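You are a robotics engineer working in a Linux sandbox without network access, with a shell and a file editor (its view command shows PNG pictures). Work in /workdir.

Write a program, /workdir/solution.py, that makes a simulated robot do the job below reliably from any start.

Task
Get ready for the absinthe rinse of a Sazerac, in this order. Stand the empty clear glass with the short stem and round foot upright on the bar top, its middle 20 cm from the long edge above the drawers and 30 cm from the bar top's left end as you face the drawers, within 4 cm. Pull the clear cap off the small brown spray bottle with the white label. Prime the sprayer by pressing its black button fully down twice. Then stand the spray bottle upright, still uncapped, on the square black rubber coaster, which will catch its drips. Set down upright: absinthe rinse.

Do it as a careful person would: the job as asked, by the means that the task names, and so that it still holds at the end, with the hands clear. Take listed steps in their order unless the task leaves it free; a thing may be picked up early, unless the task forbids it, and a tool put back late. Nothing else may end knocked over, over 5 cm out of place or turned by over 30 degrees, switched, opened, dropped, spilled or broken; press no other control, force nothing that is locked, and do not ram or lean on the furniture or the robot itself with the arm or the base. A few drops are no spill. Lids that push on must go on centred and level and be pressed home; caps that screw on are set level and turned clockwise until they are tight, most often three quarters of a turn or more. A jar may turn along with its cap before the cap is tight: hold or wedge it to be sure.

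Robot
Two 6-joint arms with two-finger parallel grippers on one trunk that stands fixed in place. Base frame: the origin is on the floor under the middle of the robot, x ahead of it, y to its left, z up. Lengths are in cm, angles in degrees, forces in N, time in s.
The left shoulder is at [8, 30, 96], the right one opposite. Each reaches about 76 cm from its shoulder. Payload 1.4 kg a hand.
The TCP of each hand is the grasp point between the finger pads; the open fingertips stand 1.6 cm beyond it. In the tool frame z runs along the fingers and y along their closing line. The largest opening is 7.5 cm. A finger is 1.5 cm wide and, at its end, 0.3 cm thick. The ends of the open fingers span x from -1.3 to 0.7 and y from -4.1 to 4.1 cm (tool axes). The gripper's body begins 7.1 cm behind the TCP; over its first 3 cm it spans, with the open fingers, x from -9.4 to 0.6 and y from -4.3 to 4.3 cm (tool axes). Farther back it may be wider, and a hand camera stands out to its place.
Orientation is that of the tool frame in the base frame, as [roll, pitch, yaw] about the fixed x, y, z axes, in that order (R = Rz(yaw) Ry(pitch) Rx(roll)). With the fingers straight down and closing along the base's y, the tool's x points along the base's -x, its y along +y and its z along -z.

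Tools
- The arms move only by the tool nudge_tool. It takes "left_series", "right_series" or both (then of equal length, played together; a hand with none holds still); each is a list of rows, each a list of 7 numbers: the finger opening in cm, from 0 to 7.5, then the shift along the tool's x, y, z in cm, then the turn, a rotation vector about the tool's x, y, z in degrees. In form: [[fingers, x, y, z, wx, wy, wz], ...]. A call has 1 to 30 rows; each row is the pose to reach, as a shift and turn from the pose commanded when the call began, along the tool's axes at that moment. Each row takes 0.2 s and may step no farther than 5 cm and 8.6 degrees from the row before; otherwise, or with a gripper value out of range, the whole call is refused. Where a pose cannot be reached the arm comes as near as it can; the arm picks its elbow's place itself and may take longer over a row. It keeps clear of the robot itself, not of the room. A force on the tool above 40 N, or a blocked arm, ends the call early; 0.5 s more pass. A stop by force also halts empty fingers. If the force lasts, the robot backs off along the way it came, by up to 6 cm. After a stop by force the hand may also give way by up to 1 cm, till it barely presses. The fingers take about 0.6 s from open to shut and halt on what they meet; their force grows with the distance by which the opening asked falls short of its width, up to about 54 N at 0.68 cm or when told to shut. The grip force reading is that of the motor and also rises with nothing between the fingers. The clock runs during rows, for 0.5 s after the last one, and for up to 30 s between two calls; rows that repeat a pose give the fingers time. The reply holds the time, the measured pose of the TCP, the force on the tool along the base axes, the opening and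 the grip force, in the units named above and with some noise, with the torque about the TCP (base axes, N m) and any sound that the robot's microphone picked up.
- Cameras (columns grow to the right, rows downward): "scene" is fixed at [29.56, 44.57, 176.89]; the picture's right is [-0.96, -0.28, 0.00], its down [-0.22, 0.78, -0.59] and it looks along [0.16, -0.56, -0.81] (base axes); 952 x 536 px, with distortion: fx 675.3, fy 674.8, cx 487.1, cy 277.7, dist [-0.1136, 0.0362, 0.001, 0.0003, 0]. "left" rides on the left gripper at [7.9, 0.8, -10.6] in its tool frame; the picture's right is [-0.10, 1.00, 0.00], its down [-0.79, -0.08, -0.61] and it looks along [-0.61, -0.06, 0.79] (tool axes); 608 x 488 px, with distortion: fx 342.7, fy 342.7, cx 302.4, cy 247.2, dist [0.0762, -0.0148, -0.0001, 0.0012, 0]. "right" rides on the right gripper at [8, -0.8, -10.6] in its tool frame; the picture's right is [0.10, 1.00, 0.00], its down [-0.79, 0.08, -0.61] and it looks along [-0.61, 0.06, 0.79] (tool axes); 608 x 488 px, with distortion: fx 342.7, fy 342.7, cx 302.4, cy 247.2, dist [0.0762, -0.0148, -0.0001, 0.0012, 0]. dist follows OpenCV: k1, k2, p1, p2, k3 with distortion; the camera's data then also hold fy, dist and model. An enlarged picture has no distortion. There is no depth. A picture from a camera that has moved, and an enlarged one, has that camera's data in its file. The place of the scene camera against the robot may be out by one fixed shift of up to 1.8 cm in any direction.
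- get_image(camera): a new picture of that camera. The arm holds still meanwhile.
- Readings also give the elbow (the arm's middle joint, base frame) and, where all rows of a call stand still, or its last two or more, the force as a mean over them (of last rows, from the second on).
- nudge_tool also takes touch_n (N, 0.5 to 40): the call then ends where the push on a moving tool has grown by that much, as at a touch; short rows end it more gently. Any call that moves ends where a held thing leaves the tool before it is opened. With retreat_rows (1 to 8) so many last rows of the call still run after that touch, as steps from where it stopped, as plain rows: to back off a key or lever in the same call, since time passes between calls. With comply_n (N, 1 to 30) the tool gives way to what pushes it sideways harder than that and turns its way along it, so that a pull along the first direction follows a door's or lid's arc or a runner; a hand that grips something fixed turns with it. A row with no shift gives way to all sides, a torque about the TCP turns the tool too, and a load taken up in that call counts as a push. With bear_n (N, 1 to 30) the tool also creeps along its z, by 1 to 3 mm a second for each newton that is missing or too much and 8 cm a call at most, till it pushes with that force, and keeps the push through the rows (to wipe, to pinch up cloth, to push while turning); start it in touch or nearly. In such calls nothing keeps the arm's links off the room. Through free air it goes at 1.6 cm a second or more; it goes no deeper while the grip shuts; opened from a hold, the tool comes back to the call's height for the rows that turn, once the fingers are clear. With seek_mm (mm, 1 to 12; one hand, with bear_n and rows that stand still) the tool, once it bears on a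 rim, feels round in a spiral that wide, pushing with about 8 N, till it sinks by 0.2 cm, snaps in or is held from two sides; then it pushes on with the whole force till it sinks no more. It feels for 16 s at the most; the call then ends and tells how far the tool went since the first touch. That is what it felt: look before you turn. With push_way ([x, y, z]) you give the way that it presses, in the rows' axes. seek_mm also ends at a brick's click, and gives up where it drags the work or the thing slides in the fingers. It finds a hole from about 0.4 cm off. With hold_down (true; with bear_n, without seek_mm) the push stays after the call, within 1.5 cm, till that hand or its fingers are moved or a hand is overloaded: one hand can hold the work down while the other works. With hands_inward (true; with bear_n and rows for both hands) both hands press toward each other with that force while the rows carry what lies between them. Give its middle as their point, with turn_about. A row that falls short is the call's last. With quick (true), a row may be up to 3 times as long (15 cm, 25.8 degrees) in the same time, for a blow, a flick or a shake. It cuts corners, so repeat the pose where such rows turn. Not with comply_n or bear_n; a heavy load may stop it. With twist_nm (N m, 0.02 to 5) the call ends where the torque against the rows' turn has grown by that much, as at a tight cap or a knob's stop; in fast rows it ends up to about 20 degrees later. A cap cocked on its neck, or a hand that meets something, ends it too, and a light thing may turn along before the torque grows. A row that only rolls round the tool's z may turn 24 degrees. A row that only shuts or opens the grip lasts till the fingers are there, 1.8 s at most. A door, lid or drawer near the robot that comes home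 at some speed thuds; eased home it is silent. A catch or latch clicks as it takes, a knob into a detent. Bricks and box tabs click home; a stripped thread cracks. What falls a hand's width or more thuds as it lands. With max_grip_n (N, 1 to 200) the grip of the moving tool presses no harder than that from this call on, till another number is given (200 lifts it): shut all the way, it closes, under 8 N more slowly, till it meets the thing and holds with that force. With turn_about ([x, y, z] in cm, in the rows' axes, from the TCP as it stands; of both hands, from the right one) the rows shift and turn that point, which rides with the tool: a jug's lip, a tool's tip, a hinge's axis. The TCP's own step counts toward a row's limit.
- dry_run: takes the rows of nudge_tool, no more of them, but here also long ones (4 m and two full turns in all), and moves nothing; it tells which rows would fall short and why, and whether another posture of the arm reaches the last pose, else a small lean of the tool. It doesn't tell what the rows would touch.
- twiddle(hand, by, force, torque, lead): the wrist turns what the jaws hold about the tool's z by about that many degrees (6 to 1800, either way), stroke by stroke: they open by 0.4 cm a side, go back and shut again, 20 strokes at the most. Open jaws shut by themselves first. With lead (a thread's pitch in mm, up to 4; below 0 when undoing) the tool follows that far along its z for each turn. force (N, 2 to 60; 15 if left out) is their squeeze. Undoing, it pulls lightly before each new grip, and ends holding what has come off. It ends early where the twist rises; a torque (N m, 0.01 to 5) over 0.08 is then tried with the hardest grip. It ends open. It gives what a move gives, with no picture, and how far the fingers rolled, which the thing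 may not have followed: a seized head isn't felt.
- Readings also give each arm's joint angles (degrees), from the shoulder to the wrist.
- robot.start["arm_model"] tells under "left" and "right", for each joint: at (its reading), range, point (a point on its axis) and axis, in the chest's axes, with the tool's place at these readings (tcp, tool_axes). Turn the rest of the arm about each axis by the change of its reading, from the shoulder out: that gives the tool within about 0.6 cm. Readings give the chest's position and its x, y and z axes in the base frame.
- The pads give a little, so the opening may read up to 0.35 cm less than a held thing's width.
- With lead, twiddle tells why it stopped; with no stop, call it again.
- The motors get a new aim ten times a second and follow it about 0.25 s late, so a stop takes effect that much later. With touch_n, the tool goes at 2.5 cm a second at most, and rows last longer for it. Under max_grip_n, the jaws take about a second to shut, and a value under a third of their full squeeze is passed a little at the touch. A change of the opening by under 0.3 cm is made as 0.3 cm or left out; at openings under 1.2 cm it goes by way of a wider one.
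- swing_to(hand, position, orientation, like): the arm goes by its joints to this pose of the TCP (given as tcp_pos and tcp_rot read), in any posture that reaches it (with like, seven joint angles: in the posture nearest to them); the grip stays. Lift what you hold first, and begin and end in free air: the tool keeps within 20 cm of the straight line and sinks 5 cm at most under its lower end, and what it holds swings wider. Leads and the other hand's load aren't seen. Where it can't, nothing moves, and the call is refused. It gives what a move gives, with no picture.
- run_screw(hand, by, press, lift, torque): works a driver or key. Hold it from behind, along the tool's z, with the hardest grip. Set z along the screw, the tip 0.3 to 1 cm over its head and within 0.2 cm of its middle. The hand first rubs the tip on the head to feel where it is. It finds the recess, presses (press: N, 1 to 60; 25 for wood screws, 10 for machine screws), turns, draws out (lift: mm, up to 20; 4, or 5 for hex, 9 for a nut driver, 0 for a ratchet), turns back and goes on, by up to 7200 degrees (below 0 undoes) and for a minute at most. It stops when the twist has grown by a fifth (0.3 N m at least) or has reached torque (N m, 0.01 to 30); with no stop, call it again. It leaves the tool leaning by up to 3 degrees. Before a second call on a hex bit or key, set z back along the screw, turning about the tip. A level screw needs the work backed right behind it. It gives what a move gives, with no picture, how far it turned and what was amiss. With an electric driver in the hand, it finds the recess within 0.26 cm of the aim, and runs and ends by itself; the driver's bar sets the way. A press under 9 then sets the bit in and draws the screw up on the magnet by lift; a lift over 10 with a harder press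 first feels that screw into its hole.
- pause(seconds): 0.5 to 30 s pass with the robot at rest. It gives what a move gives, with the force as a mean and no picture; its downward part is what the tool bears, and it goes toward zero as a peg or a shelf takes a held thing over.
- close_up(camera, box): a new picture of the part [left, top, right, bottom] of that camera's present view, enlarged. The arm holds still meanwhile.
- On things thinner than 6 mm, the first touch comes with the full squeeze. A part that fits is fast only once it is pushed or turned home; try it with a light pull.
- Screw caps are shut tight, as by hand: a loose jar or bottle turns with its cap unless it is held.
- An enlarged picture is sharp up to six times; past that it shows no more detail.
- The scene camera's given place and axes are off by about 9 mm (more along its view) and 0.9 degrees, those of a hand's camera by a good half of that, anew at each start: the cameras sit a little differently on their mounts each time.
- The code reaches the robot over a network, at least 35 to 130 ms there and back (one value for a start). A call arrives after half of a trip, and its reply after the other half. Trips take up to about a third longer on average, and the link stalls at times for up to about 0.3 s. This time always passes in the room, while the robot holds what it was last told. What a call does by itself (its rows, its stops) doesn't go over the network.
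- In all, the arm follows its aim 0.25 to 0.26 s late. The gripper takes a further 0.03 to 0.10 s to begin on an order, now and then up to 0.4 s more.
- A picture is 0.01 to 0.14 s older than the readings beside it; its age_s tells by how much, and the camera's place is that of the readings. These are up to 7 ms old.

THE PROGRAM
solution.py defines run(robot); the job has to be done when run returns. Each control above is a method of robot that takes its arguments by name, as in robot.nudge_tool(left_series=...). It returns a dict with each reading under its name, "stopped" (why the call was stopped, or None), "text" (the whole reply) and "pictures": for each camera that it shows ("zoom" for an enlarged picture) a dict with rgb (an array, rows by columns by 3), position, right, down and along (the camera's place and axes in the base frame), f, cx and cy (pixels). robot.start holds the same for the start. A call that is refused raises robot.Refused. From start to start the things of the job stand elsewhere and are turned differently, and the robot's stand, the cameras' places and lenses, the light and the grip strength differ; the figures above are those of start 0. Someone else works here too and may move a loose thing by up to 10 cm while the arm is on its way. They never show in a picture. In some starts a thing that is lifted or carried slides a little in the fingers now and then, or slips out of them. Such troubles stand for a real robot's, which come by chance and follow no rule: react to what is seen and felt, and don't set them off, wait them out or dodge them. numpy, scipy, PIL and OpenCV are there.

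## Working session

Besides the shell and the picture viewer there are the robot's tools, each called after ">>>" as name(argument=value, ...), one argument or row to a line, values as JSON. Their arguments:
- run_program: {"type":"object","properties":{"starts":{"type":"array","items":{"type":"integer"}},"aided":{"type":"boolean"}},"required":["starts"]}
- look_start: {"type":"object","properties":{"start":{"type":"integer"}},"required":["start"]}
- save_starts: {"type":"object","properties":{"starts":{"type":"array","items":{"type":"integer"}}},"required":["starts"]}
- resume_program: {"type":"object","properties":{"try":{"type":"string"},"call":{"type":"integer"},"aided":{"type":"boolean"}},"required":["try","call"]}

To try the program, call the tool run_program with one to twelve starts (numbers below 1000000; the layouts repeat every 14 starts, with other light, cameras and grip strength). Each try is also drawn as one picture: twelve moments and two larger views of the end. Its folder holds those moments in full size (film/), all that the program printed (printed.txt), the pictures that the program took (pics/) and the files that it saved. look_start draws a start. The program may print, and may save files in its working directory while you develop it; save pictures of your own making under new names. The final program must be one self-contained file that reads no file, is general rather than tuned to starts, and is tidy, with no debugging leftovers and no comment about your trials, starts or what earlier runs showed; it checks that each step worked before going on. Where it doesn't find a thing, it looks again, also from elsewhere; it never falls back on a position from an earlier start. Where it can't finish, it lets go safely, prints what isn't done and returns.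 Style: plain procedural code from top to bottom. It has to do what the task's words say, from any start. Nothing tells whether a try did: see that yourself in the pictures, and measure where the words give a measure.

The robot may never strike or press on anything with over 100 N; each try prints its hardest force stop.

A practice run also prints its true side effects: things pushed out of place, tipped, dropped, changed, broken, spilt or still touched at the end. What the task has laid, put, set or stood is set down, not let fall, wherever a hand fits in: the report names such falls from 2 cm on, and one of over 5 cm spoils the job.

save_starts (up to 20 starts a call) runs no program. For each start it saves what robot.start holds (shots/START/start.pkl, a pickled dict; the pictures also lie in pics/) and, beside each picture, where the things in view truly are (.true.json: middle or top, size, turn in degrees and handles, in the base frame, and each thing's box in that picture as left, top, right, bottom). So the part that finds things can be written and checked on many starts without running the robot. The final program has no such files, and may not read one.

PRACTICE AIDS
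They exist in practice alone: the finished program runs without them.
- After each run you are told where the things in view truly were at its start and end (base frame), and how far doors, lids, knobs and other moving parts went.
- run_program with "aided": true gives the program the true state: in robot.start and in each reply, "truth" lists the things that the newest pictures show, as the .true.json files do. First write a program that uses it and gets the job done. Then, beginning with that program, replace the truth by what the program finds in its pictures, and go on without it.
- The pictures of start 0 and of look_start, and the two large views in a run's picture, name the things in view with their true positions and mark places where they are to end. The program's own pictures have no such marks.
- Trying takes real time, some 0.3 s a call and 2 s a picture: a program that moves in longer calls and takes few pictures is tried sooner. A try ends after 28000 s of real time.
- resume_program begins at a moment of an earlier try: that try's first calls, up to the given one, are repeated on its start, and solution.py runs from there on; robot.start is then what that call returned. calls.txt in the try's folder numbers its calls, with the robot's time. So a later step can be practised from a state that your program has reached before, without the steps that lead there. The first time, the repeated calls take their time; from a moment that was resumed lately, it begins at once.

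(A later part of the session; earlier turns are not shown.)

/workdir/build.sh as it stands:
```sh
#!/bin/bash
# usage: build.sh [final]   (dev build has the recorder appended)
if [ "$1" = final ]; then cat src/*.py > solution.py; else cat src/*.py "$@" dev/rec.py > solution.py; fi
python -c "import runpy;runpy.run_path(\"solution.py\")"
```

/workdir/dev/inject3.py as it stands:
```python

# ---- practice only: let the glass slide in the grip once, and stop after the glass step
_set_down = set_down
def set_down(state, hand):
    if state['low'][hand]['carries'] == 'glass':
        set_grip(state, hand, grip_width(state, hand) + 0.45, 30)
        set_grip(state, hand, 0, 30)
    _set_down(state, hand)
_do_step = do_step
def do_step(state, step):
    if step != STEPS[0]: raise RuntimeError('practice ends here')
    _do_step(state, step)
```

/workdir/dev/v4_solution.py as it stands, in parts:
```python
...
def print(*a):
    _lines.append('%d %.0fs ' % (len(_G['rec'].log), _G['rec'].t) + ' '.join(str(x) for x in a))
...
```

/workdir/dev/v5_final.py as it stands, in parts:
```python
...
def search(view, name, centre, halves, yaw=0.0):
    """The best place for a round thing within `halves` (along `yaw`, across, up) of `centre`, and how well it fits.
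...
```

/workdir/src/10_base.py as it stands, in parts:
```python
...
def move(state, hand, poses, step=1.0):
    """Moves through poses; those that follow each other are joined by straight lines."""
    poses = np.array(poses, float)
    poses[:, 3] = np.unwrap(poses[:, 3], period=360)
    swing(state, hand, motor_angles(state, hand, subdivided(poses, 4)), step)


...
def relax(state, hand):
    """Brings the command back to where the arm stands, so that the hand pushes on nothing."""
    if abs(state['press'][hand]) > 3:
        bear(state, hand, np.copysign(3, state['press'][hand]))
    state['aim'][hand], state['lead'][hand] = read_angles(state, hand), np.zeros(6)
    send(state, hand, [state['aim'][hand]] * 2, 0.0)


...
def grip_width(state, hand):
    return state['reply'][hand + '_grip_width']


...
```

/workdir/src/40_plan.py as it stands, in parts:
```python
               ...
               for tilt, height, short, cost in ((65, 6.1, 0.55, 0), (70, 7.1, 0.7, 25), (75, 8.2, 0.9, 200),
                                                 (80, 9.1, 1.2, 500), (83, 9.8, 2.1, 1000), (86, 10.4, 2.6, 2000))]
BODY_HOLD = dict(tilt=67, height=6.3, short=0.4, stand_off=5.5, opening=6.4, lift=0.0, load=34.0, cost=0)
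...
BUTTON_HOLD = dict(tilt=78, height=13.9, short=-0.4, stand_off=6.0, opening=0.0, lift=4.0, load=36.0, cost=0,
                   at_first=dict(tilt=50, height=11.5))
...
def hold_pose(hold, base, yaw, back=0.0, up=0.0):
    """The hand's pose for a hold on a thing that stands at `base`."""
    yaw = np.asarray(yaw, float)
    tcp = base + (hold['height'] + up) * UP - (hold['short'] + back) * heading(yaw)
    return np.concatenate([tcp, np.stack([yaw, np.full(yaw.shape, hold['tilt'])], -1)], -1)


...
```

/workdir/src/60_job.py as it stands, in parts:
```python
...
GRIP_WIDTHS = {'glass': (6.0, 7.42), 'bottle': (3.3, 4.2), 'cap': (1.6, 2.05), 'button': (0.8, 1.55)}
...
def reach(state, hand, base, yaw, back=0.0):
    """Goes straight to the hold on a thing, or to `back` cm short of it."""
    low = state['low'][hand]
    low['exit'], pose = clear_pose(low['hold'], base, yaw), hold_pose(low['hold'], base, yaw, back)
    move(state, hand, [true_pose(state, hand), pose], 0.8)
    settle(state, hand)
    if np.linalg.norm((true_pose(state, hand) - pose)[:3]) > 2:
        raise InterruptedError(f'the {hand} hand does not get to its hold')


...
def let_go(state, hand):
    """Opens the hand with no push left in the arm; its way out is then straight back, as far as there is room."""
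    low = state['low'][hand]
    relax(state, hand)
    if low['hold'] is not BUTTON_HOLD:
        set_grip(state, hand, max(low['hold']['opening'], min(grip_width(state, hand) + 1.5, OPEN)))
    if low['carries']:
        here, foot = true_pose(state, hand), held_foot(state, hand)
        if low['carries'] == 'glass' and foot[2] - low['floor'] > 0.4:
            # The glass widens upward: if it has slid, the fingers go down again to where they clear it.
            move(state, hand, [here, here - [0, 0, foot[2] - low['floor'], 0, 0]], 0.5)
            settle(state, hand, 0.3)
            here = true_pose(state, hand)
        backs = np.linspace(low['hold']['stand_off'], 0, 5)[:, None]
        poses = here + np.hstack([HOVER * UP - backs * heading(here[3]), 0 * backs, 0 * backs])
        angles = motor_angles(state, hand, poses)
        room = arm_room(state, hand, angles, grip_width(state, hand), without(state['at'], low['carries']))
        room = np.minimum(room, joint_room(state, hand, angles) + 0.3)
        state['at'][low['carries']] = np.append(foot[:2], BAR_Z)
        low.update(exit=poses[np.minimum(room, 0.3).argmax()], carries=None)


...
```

>>> run_program(
  starts=[63,57,59,66],
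)

```text
start 63: the program ran to its end; ended at 278 s after 162 calls; force stops 0; side effects: none; picture: runs/027_start63/film.png
truly, at the start (base frame, cm): footed glass middle [66.5, -11.0, 98.8], turned 172.0 degrees; bar top top [74.8, -15.0, 93.0], turned -90.0 degrees; absinthe atomiser middle [53.3, -1.0, 98.2], turned 172.0 degrees; atomiser button middle [53.3, -1.0, 104.3], slid to -0.0 (shut 0.0, open 0.4); rubber coaster middle [49.7, -15.9, 93.2], turned -117.0 degrees; atomiser cap middle [53.3, -1.0, 104.1], turned 172.0 degrees; top left bar cupboard drawer middle [62.1, 15.0, 77.7], slid to 0.0 (shut 0.0, open 45.5)
truly, at the end (base frame, cm): footed glass middle [56.8, 16.4, 98.8], turned -163.0 degrees; bar top top [74.8, -15.0, 93.0], turned -90.0 degrees; absinthe atomiser middle [53.3, -1.0, 98.2], turned 172.0 degrees; atomiser button middle [53.3, -1.0, 104.3], slid to -0.0 (shut 0.0, open 0.4); rubber coaster middle [49.7, -15.9, 93.2], turned -117.0 degrees
truly, parts that move: atomiser button slides from 0 (shut) to 4 (open) mm: -0 at the start, -0 to -0 on the way, -0 at the end; top left bar cupboard drawer slides from 0 (shut) to 455 (open) mm: 0 at the start, 0 to 0 on the way, 0 at the end; right bar cupboard drawer slides from 0 (shut) to 455 (open) mm: 0 at the start, 0 to 0 on the way, 0 at the end; second left bar cupboard drawer slides from 0 (shut) to 455 (open) mm: 0 at the start, 0 to 0 on the way, 0 at the end
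162 278s Not done: pull the cap off; press the button twice; stand the bottle on the coaster.

start 57: the program ran to its end; ended at 153 s after 94 calls; force stops 0; side effects: none; picture: runs/027_start57/film.png
truly, at the start (base frame, cm): footed glass middle [61.6, 0.0, 98.8], turned -18.0 degrees; bar top top [74.8, -5.0, 93.0], turned -90.0 degrees; absinthe atomiser middle [53.9, 18.3, 98.2], turned -97.0 degrees; atomiser button middle [53.9, 18.3, 104.3], slid to -0.0 (shut 0.0, open 0.4); rubber coaster middle [44.9, 0.1, 93.2], turned 14.0 degrees; atomiser cap middle [53.9, 18.3, 104.1], turned -97.0 degrees; top left bar cupboard drawer middle [62.1, 25.0, 77.7], slid to 0.0 (shut 0.0, open 45.5)
truly, at the end (base frame, cm): footed glass middle [78.7, -0.1, 98.8], turned -43.0 degrees; bar top top [74.8, -5.0, 93.0], turned -90.0 degrees; absinthe atomiser middle [53.9, 18.3, 98.2], turned -97.0 degrees; atomiser button middle [53.9, 18.3, 104.3], slid to -0.0 (shut 0.0, open 0.4); rubber coaster middle [44.9, 0.1, 93.2], turned 14.0 degrees; atomiser cap middle [53.9, 18.3, 104.1], turned -97.0 degrees
truly, parts that move: atomiser button slides from 0 (shut) to 4 (open) mm: -0 at the start, -0 to -0 on the way, -0 at the end; top left bar cupboard drawer slides from 0 (shut) to 455 (open) mm: 0 at the start, 0 to 0 on the way, 0 at the end; right bar cupboard drawer slides from 0 (shut) to 455 (open) mm: 0 at the start, 0 to 0 on the way, 0 at the end
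94 153s Not done: stand the glass in its place; pull the cap off; press the button twice; stand the bottle on the coaster.

start 59: the program ran to its end; ended at 256 s after 163 calls; force stops 0; side effects: none; picture: runs/027_start59/film.png
truly, at the start (base frame, cm): footed glass middle [57.7, -43.2, 98.8], turned 69.0 degrees; bar top top [74.8, -35.0, 93.0], turned -90.0 degrees; absinthe atomiser middle [52.7, -10.9, 98.2], turned 115.0 degrees; atomiser button middle [52.7, -10.9, 104.3], slid to -0.0 (shut 0.0, open 0.4); rubber coaster middle [56.3, -30.5, 93.2], turned 21.0 degrees; atomiser cap middle [52.7, -10.9, 104.1], turned 115.0 degrees
truly, at the end (base frame, cm): footed glass middle [79.2, 3.0, 98.8], turned 101.0 degrees; bar top top [74.8, -35.0, 93.0], turned -90.0 degrees; absinthe atomiser middle [49.4, 5.5, 98.3], turned 125.0 degrees; atomiser button middle [49.4, 5.5, 104.3], slid to -0.0 (shut 0.0, open 0.4); rubber coaster middle [56.3, -30.5, 93.2], turned 21.0 degrees; atomiser cap middle [49.4, 5.5, 104.1], turned 125.0 degrees
truly, parts that move: atomiser button slides from 0 (shut) to 4 (open) mm: -0 at the start, -0 to -0 on the way, -0 at the end; top left bar cupboard drawer slides from 0 (shut) to 455 (open) mm: 0 at the start, 0 to 0 on the way, 0 at the end; gift box lid turns from 0 (shut) to 170 (open) degrees: -0 at the start, -0 to -0 on the way, -0 at the end
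163 256s Not done: stand the glass in its place; pull the cap off; press the button twice; stand the bottle on the coaster.

start 66: the program ran to its end; ended at 284 s after 174 calls; force stops 0; side effects: none; picture: runs/027_start66/film.png
truly, at the start (base frame, cm): footed glass middle [68.7, -2.6, 98.8], turned 84.0 degrees; bar top top [74.8, -15.0, 93.0], turned -90.0 degrees; absinthe atomiser middle [58.4, -4.1, 98.2], turned 133.0 degrees; atomiser button middle [58.4, -4.1, 104.3], slid to -0.0 (shut 0.0, open 0.4); rubber coaster middle [48.8, -6.8, 93.2], turned -124.0 degrees; top left bar cupboard drawer middle [62.1, 15.0, 77.7], slid to 0.0 (shut 0.0, open 45.5); atomiser cap middle [58.4, -4.1, 104.1], turned 133.0 degrees
truly, at the end (base frame, cm): footed glass middle [58.4, 16.3, 98.8], turned -174.0 degrees; bar top top [74.8, -15.0, 93.0], turned -90.0 degrees; absinthe atomiser middle [60.1, -21.0, 98.3], turned 116.0 degrees; atomiser button middle [60.1, -21.0, 104.3], slid to -0.0 (shut 0.0, open 0.4); rubber coaster middle [48.8, -6.8, 93.2], turned -124.0 degrees; atomiser cap middle [60.1, -21.0, 104.1], turned 116.0 degrees
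truly, parts that move: atomiser button slides from 0 (shut) to 4 (open) mm: -0 at the start, -0 to -0 on the way, -0 at the end; top left bar cupboard drawer slides from 0 (shut) to 455 (open) mm: 0 at the start, 0 to 0 on the way, 0 at the end; right bar cupboard drawer slides from 0 (shut) to 455 (open) mm: 0 at the start, 0 to 0 on the way, 0 at the end; second left bar cupboard drawer slides from 0 (shut) to 455 (open) mm: 0 at the start, 0 to 0 on the way, 0 at the end
174 284s Not done: pull the cap off; press the button twice; stand the bottle on the coaster.
```

```bash
cd /workdir; for r in 63 57 59 66; do echo == $r; grep -E "carry |anew|Giving|set_grip 0 . err .* w [67]|near" runs/027_start$r/log.txt | cut -c1-135 | head -14; done; echo; tail -28 runs/027_start57/log.txt | grep -v coaster | cut -c1-150
```

```text
== 63
32 36s carry glass right t86 [ 66.34 -11.22] y27 -> [77.2  0. ] y22
46 69s   set_grip 0 r err [ 0.07  0.02 -0.03] at [ 64.2 -12.2 103.3  27.3  86. ] F [-4.7, -1.8, -1.1] w 7.26
51 76s Beginning the step anew: the robot stopped in row 8 (right hand): the held thing left the tool; the commanded pose is now the me
65 97s carry glass right t86 [68.07 -8.96] y48 -> [77.2  0. ] y22
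73 116s Beginning the step anew: the right hand does not see the glass from the side where it should be.
76 123s carry glass left t86 [68.8  0. ] y-65 -> [77.2  0. ] y-22
94 152s   set_grip 0 l err [ 0.06  0.12 -0.06] at [ 68.    2.  103.3 -65.6  85.9] F [-4.1, 1.0, -0.3] w 7.24
111 186s carry glass left t83 [76.74  0.63] y-22 -> [57.28 15.9 ] y-45
118 202s Beginning the step anew: the left hand does not see the glass from the side where it should be.
124 216s carry glass left t83 [76.95  0.36] y-22 -> [57.28 15.9 ] y-45
141 247s   set_grip 0 l err [-0.03  0.14  0.07] at [ 75.    1.4 102.9 -22.4  82.7] F [-5.2, 1.7, 1.5] w 7.24
162 278s Giving up: practice ends here.
== 57
32 36s carry glass right t86 [61.09  0.27] y28 -> [77.2  0. ] y22
46 70s   set_grip 0 r err [ 0.05  0.1  -0.03] at [ 59.1  -0.7 103.5  28.8  85.7] F [-3.0, -2.5, 0.5] w 7.2
64 102s carry glass left t86 [76.93 -0.11] y-23 -> [56.6 26.2] y-44
85 136s Beginning the step anew: the robot stopped in row 1 (left hand): the held thing left the tool; the commanded pose is now the me
94 153s Giving up: the glass cannot be carried to its place.
== 59
32 37s carry bottle left t67 [ 51.62 -12.39] y-42 -> [49.52  3.84] y-31
66 98s carry glass right t86 [ 55.32 -44.89] y13 -> [77.2  0. ] y22
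74 117s Beginning the step anew: the right hand does not see the glass from the side where it should be.
77 123s carry glass right t86 [ 57.14 -52.58] y-3 -> [77.2  0. ] y22
95 152s   set_grip 0 r err [ 0.1  -0.02  0.06] at [ 54.  -52.2 103.7  -3.9  86. ] F [-2.9, 1.5, -0.1] w 7.09
131 201s carry glass right t83 [76.35 -0.33] y22 -> [56.24 -5.46] y46
154 238s Beginning the step anew: the robot stopped in row 1 (right hand): the held thing left the tool; the commanded pose is now the 
163 256s Giving up: the glass cannot be carried to its place.
== 66
32 38s carry glass left t86 [68.04 -2.86] y-67 -> [77.2  0. ] y-22
46 73s   set_grip 0 l err [0.06 0.04 0.05] at [ 67.1  -0.8 103.7 -67.8  85.8] F [-7.5, 3.3, 0.1] w 7.28
63 104s carry glass left t86 [76.96  0.2 ] y-32 -> [57.28 15.9 ] y-45
84 140s Beginning the step anew: the robot stopped in row 1 (left hand): the held thing left the tool; the commanded pose is now the me
93 158s carry bottle right t67 [57.77 -4.36] y26 -> [ 60.04 -21.06] y9
132 216s carry glass right t83 [77.34 -1.57] y21 -> [57.28 15.9 ] y41
153 252s   set_grip 0 r err [-0.07 -0.11  0.06] at [ 75.1  -2.4 103.3  21.5  82.6] F [-5.8, -2.0, -0.2] w 6.79
174 284s Giving up: practice ends here.

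64 102s carry glass left t86 [76.93 -0.11] y-23 -> [56.6 26.2] y-44
64 102s come_down 
64 102s come_down left glass t86 y-23
67 116s   search scene glass [77.  -0.1 93. ] d [ 0.06 -0.03  0.  ] s 0.47
67 116s   search scene bottle [53.4 18.5 93. ] d [-0.03  0.    0.  ] s 0.77
69 119s   search scene glass [77.  -0.1 93. ] d [-0.03  0.    0.  ] s 0.48
69 119s   search scene bottle [53.5 18.5 93. ] d [0.03 0.   0.  ] s 0.78
70 119s   search scene glass [77.  -0.2 93. ] d [ 0.06 -0.03  0.  ] s 0.47
72 122s   search left glass from the side [76.8 -0.1 93.3] d [-0.18  0.04  0.27] s 0.59 tool [10.05  0.03 10.22]
73 125s   move l err [0.03 0.09 0.26] at [ 71.8   2.1 103.9 -23.   86.1] F [-8.9, 4.1, -1.0] w 7.49
78 128s   search left glass from the side [76.9 -0.2 93.5] d [ 0.14 -0.12  0.27] s 0.62 tool [10.05 -0.12  6.19]
79 131s   move l err [-0.15 -0.07  0.39] at [ 74.4   0.8 104.3 -23.2  86.4] F [-15.2, 6.4, -2.2] w 7.49
83 134s   go_in l err [ 0.01 -0.02 -0.43] at [ 74.5   0.8 103.5 -23.   85.6] F [1.9, -0.1, -0.1] w 7.49
84 134s   search left glass from the side [77.  -0.2 93.5] d [ 0.11  0.02 -0.03] s 0.60 tool [9.77 0.07 3.43]
85 136s    !! {'stopped': 'stopped in row 1 (left hand): the held thing left the tool; the commanded pose is now the measured one'} 
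85 136s Beginning the step anew: the robot stopped in row 1 (left hand): the held thing left the tool; the commanded pose is now the measured one.
87 139s   set_grip 7.5 l err [ 0.11  0.12 -0.05] at [ 74.5   1.  103.6 -22.7  85.8] F [4.6, -1.8, 0.7] w 7.49
88 144s   move l err [ 0.02 -0.2  -0.83] at [ 68.1   3.4 103.7 -23.1  84.9] F [7.3, -2.5, -0.7] w 7.49
93 153s look 
94 153s   search scene glass [78.2  0.  93. ] d [1.17 0.18 0.  ] s 0.46
94 153s   search scene bottle [53.4 18.5 93. ] d [-0.03  0.    0.  ] s 0.76
94 153s Giving up: the glass cannot be carried to its place.
cpu 40
```

```bash
cd /workdir && cat > /tmp/a.py <<'E'
import re,glob,numpy as np
for f in sorted(glob.glob('runs/02[567]_*/log.txt')):
    L=open(f).read().split('\n'); t=None
    for i,l in enumerate(L):
        m=re.search(r'come_down \w+ glass t(\d+)',l)
        if m: t=int(m.group(1))
        if 'go_in' in l and 'glass from' in L[i+1]:
            at=np.array(re.search(r'at \[(.*?)\]',l).group(1).split(),float)
            tool=np.array(re.search(r'tool \[(.*?)\]',L[i+1]).group(1).split(),float)
            a=np.radians(at[4]); ahead=tool[2]*np.sin(a)-tool[0]*np.cos(a); down=tool[2]*np.cos(a)+tool[0]*np.sin(a)
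            res=next((x for x in L[i+2:i+5] if 'set_grip 0' in x or 'stopped' in x),'')
            rest=' '.join(L[i+2:i+14])
            print(f[5:16],t,'ahead %.2f side %.2f down %.1f'%(ahead,tool[1],down),'x=%.0f'%at[0],'LOST' if 'stopped' in res else 'w '+res.split('w ')[-1], 'later lost' if 'stopped' not in res and 'stopped' in rest else '')
E
python3 /tmp/a.py; awk '$1>=44 && $1<=64' runs/027_start63/log.txt | grep -v "coaster\|bottle" | cut -c1-150
```

```text
025_start57 80 ahead 1.05 side 0.11 down 9.1 x=65 w 7.23 
025_start62 80 ahead 1.36 side 0.04 down 9.3 x=72 w 7.24 
025_start62 80 ahead 1.12 side 0.02 down 9.3 x=68 w 7.31 
025_start67 80 ahead 1.23 side 0.02 down 8.8 x=73 w 7.13 
026_start57 86 ahead 2.87 side 0.04 down 10.4 x=59 LOST 
026_start57 86 ahead 2.51 side 0.10 down 10.5 x=60 w 7.1 
026_start57 83 ahead 3.01 side -0.13 down 9.9 x=75 w 6.99 
026_start57 65 ahead 0.19 side -0.01 down 6.1 x=66 w 6.76 
026_start62 86 ahead 2.80 side 0.01 down 10.4 x=70 w 6.93 
026_start62 83 ahead 2.02 side -0.23 down 9.4 x=74 w 7.03 
026_start63 86 ahead 2.94 side -0.27 down 10.4 x=63 w 6.86 
026_start63 86 ahead 2.90 side -0.03 down 10.4 x=75 LOST 
027_start57 86 ahead 2.39 side -0.08 down 10.2 x=59 w 7.2 
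027_start57 86 ahead 2.67 side 0.07 down 10.0 x=74 LOST 
027_start59 86 ahead 2.62 side 0.10 down 10.6 x=54 w 7.09 
027_start59 83 ahead 3.22 side -0.19 down 9.4 x=75 LOST 
027_start63 86 ahead 1.99 side -0.14 down 10.3 x=64 w 7.26 later lost
027_start63 86 ahead 2.34 side 0.01 down 10.0 x=68 w 7.24 
027_start63 83 ahead 2.04 side 0.12 down 9.8 x=75 w 7.24 
027_start66 86 ahead 2.28 side -0.03 down 10.4 x=67 w 7.28 
027_start66 86 ahead 2.82 side 0.16 down 10.0 x=75 LOST 
027_start66 83 ahead 2.44 side -0.32 down 9.2 x=75 w 6.79 
44 68s   go_in r err [ 0.06  0.02 -0.04] at [ 64.1 -12.2 103.3  27.3  86. ] F [-2.7, -1.3, 0.5] w 7.51
45 68s   search right glass from the side [ 66.  -11.3  93. ] d [-0.42 -0.35  0.03] s 0.56 tool [10.16 -0.14  2.71]
46 69s   set_grip 0 r err [ 0.07  0.02 -0.03] at [ 64.2 -12.2 103.3  27.3  86. ] F [-4.7, -1.8, -1.1] w 7.26
47 70s   bear -2.0 r err [0.08 0.03 0.12] at [ 64.2 -12.1 103.5  27.3  86.2] F [0.7, -0.1, -0.7] w 7.26
48 72s   move r err [ 0.08  0.09 -0.45] at [ 64.2 -12.1 105.4  27.5  85.6] F [0.1, 0.2, -5.6] w 7.26
50 72s   search right glass from the side [ 66.1 -11.2  95.1] d [-0.38 -0.3   0.06] s 0.53 tool [10.15 -0.1   2.91]
50 72s   foot_height 2.11
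51 76s    !! {'stopped': 'stopped in row 8 (right hand): the held thing left the tool; the commanded pose is now the measured one'} 
51 76s Beginning the step anew: the robot stopped in row 8 (right hand): the held thing left the tool; the commanded pose is now the measured one.
55 80s   set_grip 7.5 r err [-0.01  0.02 -0.02] at [ 68.7  -7.5 108.9  29.7  90.5] F [1.4, 0.2, 0.0] w 7.51
56 84s   move r err [-0.03  0.11  1.73] at [ 68.7  -7.4 105.1  29.9  92.9] F [-3.1, -0.5, 3.3] w 7.51
61 90s   move r err [ 0.06  0.09 -0.52] at [ 62.8 -10.8 105.2  30.   93.1] F [6.7, 1.5, -0.3] w 7.51
64 97s look 
```

```bash
cd /workdir && python3 - <<'E'
p='src/40_plan.py'; s=open(p).read()
s=s.replace("(83, 9.8, 2.1, 1000), (86, 10.4, 2.6, 2000))]","(86, 10.4, 2.3, 1500))]")
open(p,'w').write(s)
p='src/60_job.py'; s=open(p).read()
old='''    low = state['low'][hand]
    relax(state, hand)
    if low['hold'] is not BUTTON_HOLD:
'''
new='''    low = state['low'][hand]
    relax(state, hand)
    has_glass = low['carries'] == 'glass' and grip_width(state, hand) > GRIP_WIDTHS['glass'][0]
    if low['hold'] is not BUTTON_HOLD:
'''
assert old in s; s=s.replace(old,new)
old='''        if low['carries'] == 'glass' and foot[2] - low['floor'] > 0.4:
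            # The glass widens upward: if it has slid, the fingers go down again to where they clear it.
            move(state, hand, [here, here - [0, 0, foot[2] - low['floor'], 0, 0]], 0.5)
'''
new='''        if has_glass and foot[2] - low['floor'] > 0.4:
            # The glass widens upward: if it has slid, the fingers go down again to where they clear it.
            move(state, hand, [here, hold_pose(low['hold'], np.append(foot[:2], low['floor']), here[3])], 0.5)
'''
assert old in s; s=s.replace(old,new)
open(p,'w').write(s)
E
awk 'length>120' src/*.py; ./build.sh dev/inject3.py
```

```text
(no output)
```

>>> run_program(
  starts=[56,61,72],
)

```text
start 56: the program ran to its end; ended at 185 s after 115 calls; force stops 0; side effects: none; picture: runs/028_start56/film.png
truly, at the start (base frame, cm): footed glass middle [66.8, -8.4, 98.8], turned 116.0 degrees; bar top top [74.8, -10.0, 93.0], turned -90.0 degrees; absinthe atomiser middle [47.6, 6.7, 98.2], turned -47.0 degrees; atomiser button middle [47.6, 6.7, 104.3], slid to -0.0 (shut 0.0, open 0.4); rubber coaster middle [43.5, -9.6, 93.2], turned 52.0 degrees; atomiser cap middle [47.6, 6.7, 104.1], turned -47.0 degrees; top left bar cupboard drawer middle [62.1, 20.0, 77.7], slid to 0.0 (shut 0.0, open 45.5)
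truly, at the end (base frame, cm): footed glass middle [57.6, 21.6, 98.8], turned 149.0 degrees; bar top top [74.8, -10.0, 93.0], turned -90.0 degrees; absinthe atomiser middle [47.6, 6.7, 98.2], turned -47.0 degrees; atomiser button middle [47.6, 6.7, 104.3], slid to -0.0 (shut 0.0, open 0.4); rubber coaster middle [43.5, -9.6, 93.2], turned 52.0 degrees; atomiser cap middle [47.6, 6.7, 104.1], turned -47.0 degrees
truly, parts that move: atomiser button slides from 0 (shut) to 4 (open) mm: -0 at the start, -0 to -0 on the way, -0 at the end; top left bar cupboard drawer slides from 0 (shut) to 455 (open) mm: 0 at the start, 0 to 0 on the way, 0 at the end; right bar cupboard drawer slides from 0 (shut) to 455 (open) mm: 0 at the start, 0 to 0 on the way, 0 at the end; second left bar cupboard drawer slides from 0 (shut) to 455 (open) mm: 0 at the start, 0 to 0 on the way, 0 at the end
115 185s Not done: pull the cap off; press the button twice; stand the bottle on the coaster.

start 61: the program ran to its end; ended at 174 s after 115 calls; force stops 0; side effects: none; picture: runs/028_start61/film.png
truly, at the start (base frame, cm): footed glass middle [66.8, -3.3, 98.8], turned 110.0 degrees; bar top top [69.8, -10.0, 93.0], turned -90.0 degrees; absinthe atomiser middle [61.4, 17.1, 98.2], turned 19.0 degrees; atomiser button middle [61.4, 17.1, 104.3], slid to -0.0 (shut 0.0, open 0.4); rubber coaster middle [41.7, -5.3, 93.2], turned 178.0 degrees; atomiser cap middle [61.4, 17.1, 104.1], turned 19.0 degrees; top left bar cupboard drawer middle [57.1, 20.0, 77.7], slid to 0.0 (shut 0.0, open 45.5); right bar cupboard drawer middle [57.1, -40.0, 77.7], slid to 0.0 (shut 0.0, open 45.5)
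truly, at the end (base frame, cm): footed glass middle [52.6, 21.0, 98.8], turned 107.0 degrees; bar top top [69.8, -10.0, 93.0], turned -90.0 degrees; absinthe atomiser middle [39.1, -17.1, 98.3], turned -23.0 degrees; atomiser button middle [39.1, -17.1, 104.3], slid to -0.0 (shut 0.0, open 0.4); rubber coaster middle [41.7, -5.3, 93.2], turned 178.0 degrees; atomiser cap middle [39.1, -17.1, 104.1], turned -23.0 degrees
truly, parts that move: atomiser button slides from 0 (shut) to 4 (open) mm: -0 at the start, -0 to -0 on the way, -0 at the end; top left bar cupboard drawer slides from 0 (shut) to 455 (open) mm: 0 at the start, 0 to 0 on the way, 0 at the end; right bar cupboard drawer slides from 0 (shut) to 455 (open) mm: 0 at the start, 0 to 0 on the way, 0 at the end
115 174s Not done: pull the cap off; press the button twice; stand the bottle on the coaster.

start 72: the program ran to its end; ended at 172 s after 113 calls; force stops 0; side effects: none; picture: runs/028_start72/film.png
truly, at the start (base frame, cm): footed glass middle [74.0, 4.7, 98.8], turned -138.0 degrees; bar top top [69.8, 0.0, 93.0], turned -90.0 degrees; absinthe atomiser middle [62.0, 22.1, 98.2], turned -119.0 degrees; atomiser button middle [62.0, 22.1, 104.3], slid to -0.0 (shut 0.0, open 0.4); rubber coaster middle [51.0, 3.9, 93.2], turned -31.0 degrees; atomiser cap middle [62.0, 22.1, 104.1], turned -119.0 degrees; top left bar cupboard drawer middle [57.1, 30.0, 77.7], slid to 0.0 (shut 0.0, open 45.5)
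truly, at the end (base frame, cm): footed glass middle [52.2, 32.0, 98.8], turned -67.0 degrees; bar top top [69.8, 0.0, 93.0], turned -90.0 degrees; absinthe atomiser middle [62.0, 22.1, 98.2], turned -119.0 degrees; atomiser button middle [62.0, 22.1, 104.3], slid to -0.0 (shut 0.0, open 0.4); rubber coaster middle [51.0, 3.9, 93.2], turned -31.0 degrees
truly, parts that move: atomiser button slides from 0 (shut) to 4 (open) mm: -0 at the start, -0 to -0 on the way, -0 at the end; top left bar cupboard drawer slides from 0 (shut) to 455 (open) mm: 0 at the start, 0 to 0 on the way, 0 at the end; right bar cupboard drawer slides from 0 (shut) to 455 (open) mm: 0 at the start, 0 to 0 on the way, 0 at the end
113 172s Not done: pull the cap off; press the button twice; stand the bottle on the coaster.
```

```bash
cd /workdir; for r in 56 61 72; do echo == $r; grep -E "anew|Giving|near" runs/028_start$r/log.txt | cut -c1-135; tac runs/028_start$r/log.txt | grep -v "search\| look" | sed -n 4,13p | tac | cut -c1-130; done; ./build.sh
```

```text
== 56
37 59s Beginning the step anew: something has been moved.
115 185s Giving up: practice ends here.
101 159s   foot_height 1.65
102 164s   move l err [-0.03  0.02 -0.33] at [ 57.3  21.5 101.6  -9.5  64.4] F [6.3, 0.9, -1.7] w 6.94
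104 166s   set_grip 7.390000000000001 l err [ 0.22 -0.01  0.8 ] at [ 57.5  21.5 102.7  -9.5  66.7] F [3.1, -0.3, -0.6] w 7.46
105 168s   set_grip 0 l err [ 0.21 -0.06  0.8 ] at [ 57.5  21.4 102.7  -9.5  66.7] F [4.4, -0.4, -0.4] w 7.41
106 168s   foot_height 0.82
107 169s   move l err [ 0.13 -0.09  0.5 ] at [ 57.6  21.3 102.7  -9.6  67.5] F [-0.5, 1.0, 0.0] w 7.41
108 171s   bear 2.5 l err [ 0.13 -0.16  0.3 ] at [ 57.6  21.3 102.5  -9.5  67.6] F [0.8, 1.7, 5.8] w 7.41
110 174s   set_grip 7.5 l err [0.04 0.09 0.15] at [ 57.7  21.3 102.7  -9.5  67.9] F [-1.1, 0.2, 0.4] w 7.49
111 177s   move l err [-0.05  0.25 -0.14] at [57.6 21.6 99.3 -9.1 64.9] F [-1.9, 0.0, 0.9] w 7.49
112 180s   move l err [-0.22  0.01 -0.22] at [50.5 22.7 99.7 -9.  64.6] F [3.9, 0.7, 0.9] w 7.49
== 61
115 174s Giving up: practice ends here.
102 151s   foot_height 2.34
103 155s   move l err [ 0.13 -0.09 -0.01] at [ 52.3  22.1 101.8 -30.   64.8] F [6.6, -1.5, -1.6] w 6.77
104 156s   set_grip 7.22 l err [ 0.19 -0.12  0.22] at [ 52.4  22.  102.  -30.4  65.6] F [4.0, -0.8, -0.1] w 7.48
105 158s   set_grip 0 l err [ 0.19 -0.11  0.22] at [ 52.4  22.  102.  -30.4  65.6] F [4.0, -0.9, 0.0] w 7.45
106 158s   foot_height 0.23
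107 159s   move l err [-0.01  0.01 -0.01] at [ 52.4  22.1 102.  -30.6  65.7] F [-3.3, -0.9, 0.0] w 7.45
108 161s   bear 2.5 l err [-0.   -0.04 -0.19] at [ 52.4  22.  101.8 -30.7  65.4] F [-2.8, 0.3, 3.4] w 7.45
110 163s   set_grip 7.5 l err [-0.03 -0.05  0.04] at [ 52.4  22.  101.9 -30.9  65.6] F [2.1, -1.2, 1.4] w 7.51
111 166s   move l err [-0.07 -0.08 -0.02] at [ 52.3  21.9  99.3 -31.   65. ] F [-1.2, 0.1, 1.5] w 7.51
112 168s   move l err [ 0.02 -0.07  0.05] at [ 46.3  25.4  99.9 -31.   64.9] F [-1.2, -2.4, -2.1] w 7.51
== 72
113 172s Giving up: practice ends here.
100 150s   foot_height 2.17
101 152s   move l err [-0.01 -0.07 -0.26] at [ 51.4  32.4 101.6 -27.3  64.5] F [4.9, 1.4, 0.0] w 6.96
102 153s   set_grip 7.41 l err [ 0.12 -0.05  0.48] at [ 51.5  32.4 102.3 -27.3  65.8] F [0.6, 0.1, -2.2] w 7.39
103 154s   set_grip 0 l err [ 0.12 -0.06  0.48] at [ 51.5  32.4 102.3 -27.3  65.8] F [1.9, -1.0, -0.4] w 7.39
104 154s   foot_height 0.54
105 156s   move l err [ 0.01 -0.06  0.22] at [ 51.6  32.4 102.3 -27.3  66.3] F [0.4, -1.2, 1.1] w 7.39
106 158s   bear 2.5 l err [-0.04  0.01  0.04] at [ 51.5  32.4 102.1 -27.2  66.2] F [-0.7, 0.4, 3.0] w 7.39
108 160s   set_grip 7.5 l err [0.05 0.01 0.1 ] at [ 51.6  32.4 102.2 -27.1  66.3] F [0.5, 0.5, 0.8] w 7.49
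109 163s   move l err [ 0.03  0.04 -0.  ] at [ 51.6  32.5  99.3 -26.9  65.2] F [0.2, 0.2, 2.2] w 7.49
110 166s   move l err [ 0.03 -0.07  0.01] at [ 45.4  35.6  99.9 -26.8  65.2] F [6.2, 1.7, 0.5] w 7.49
```

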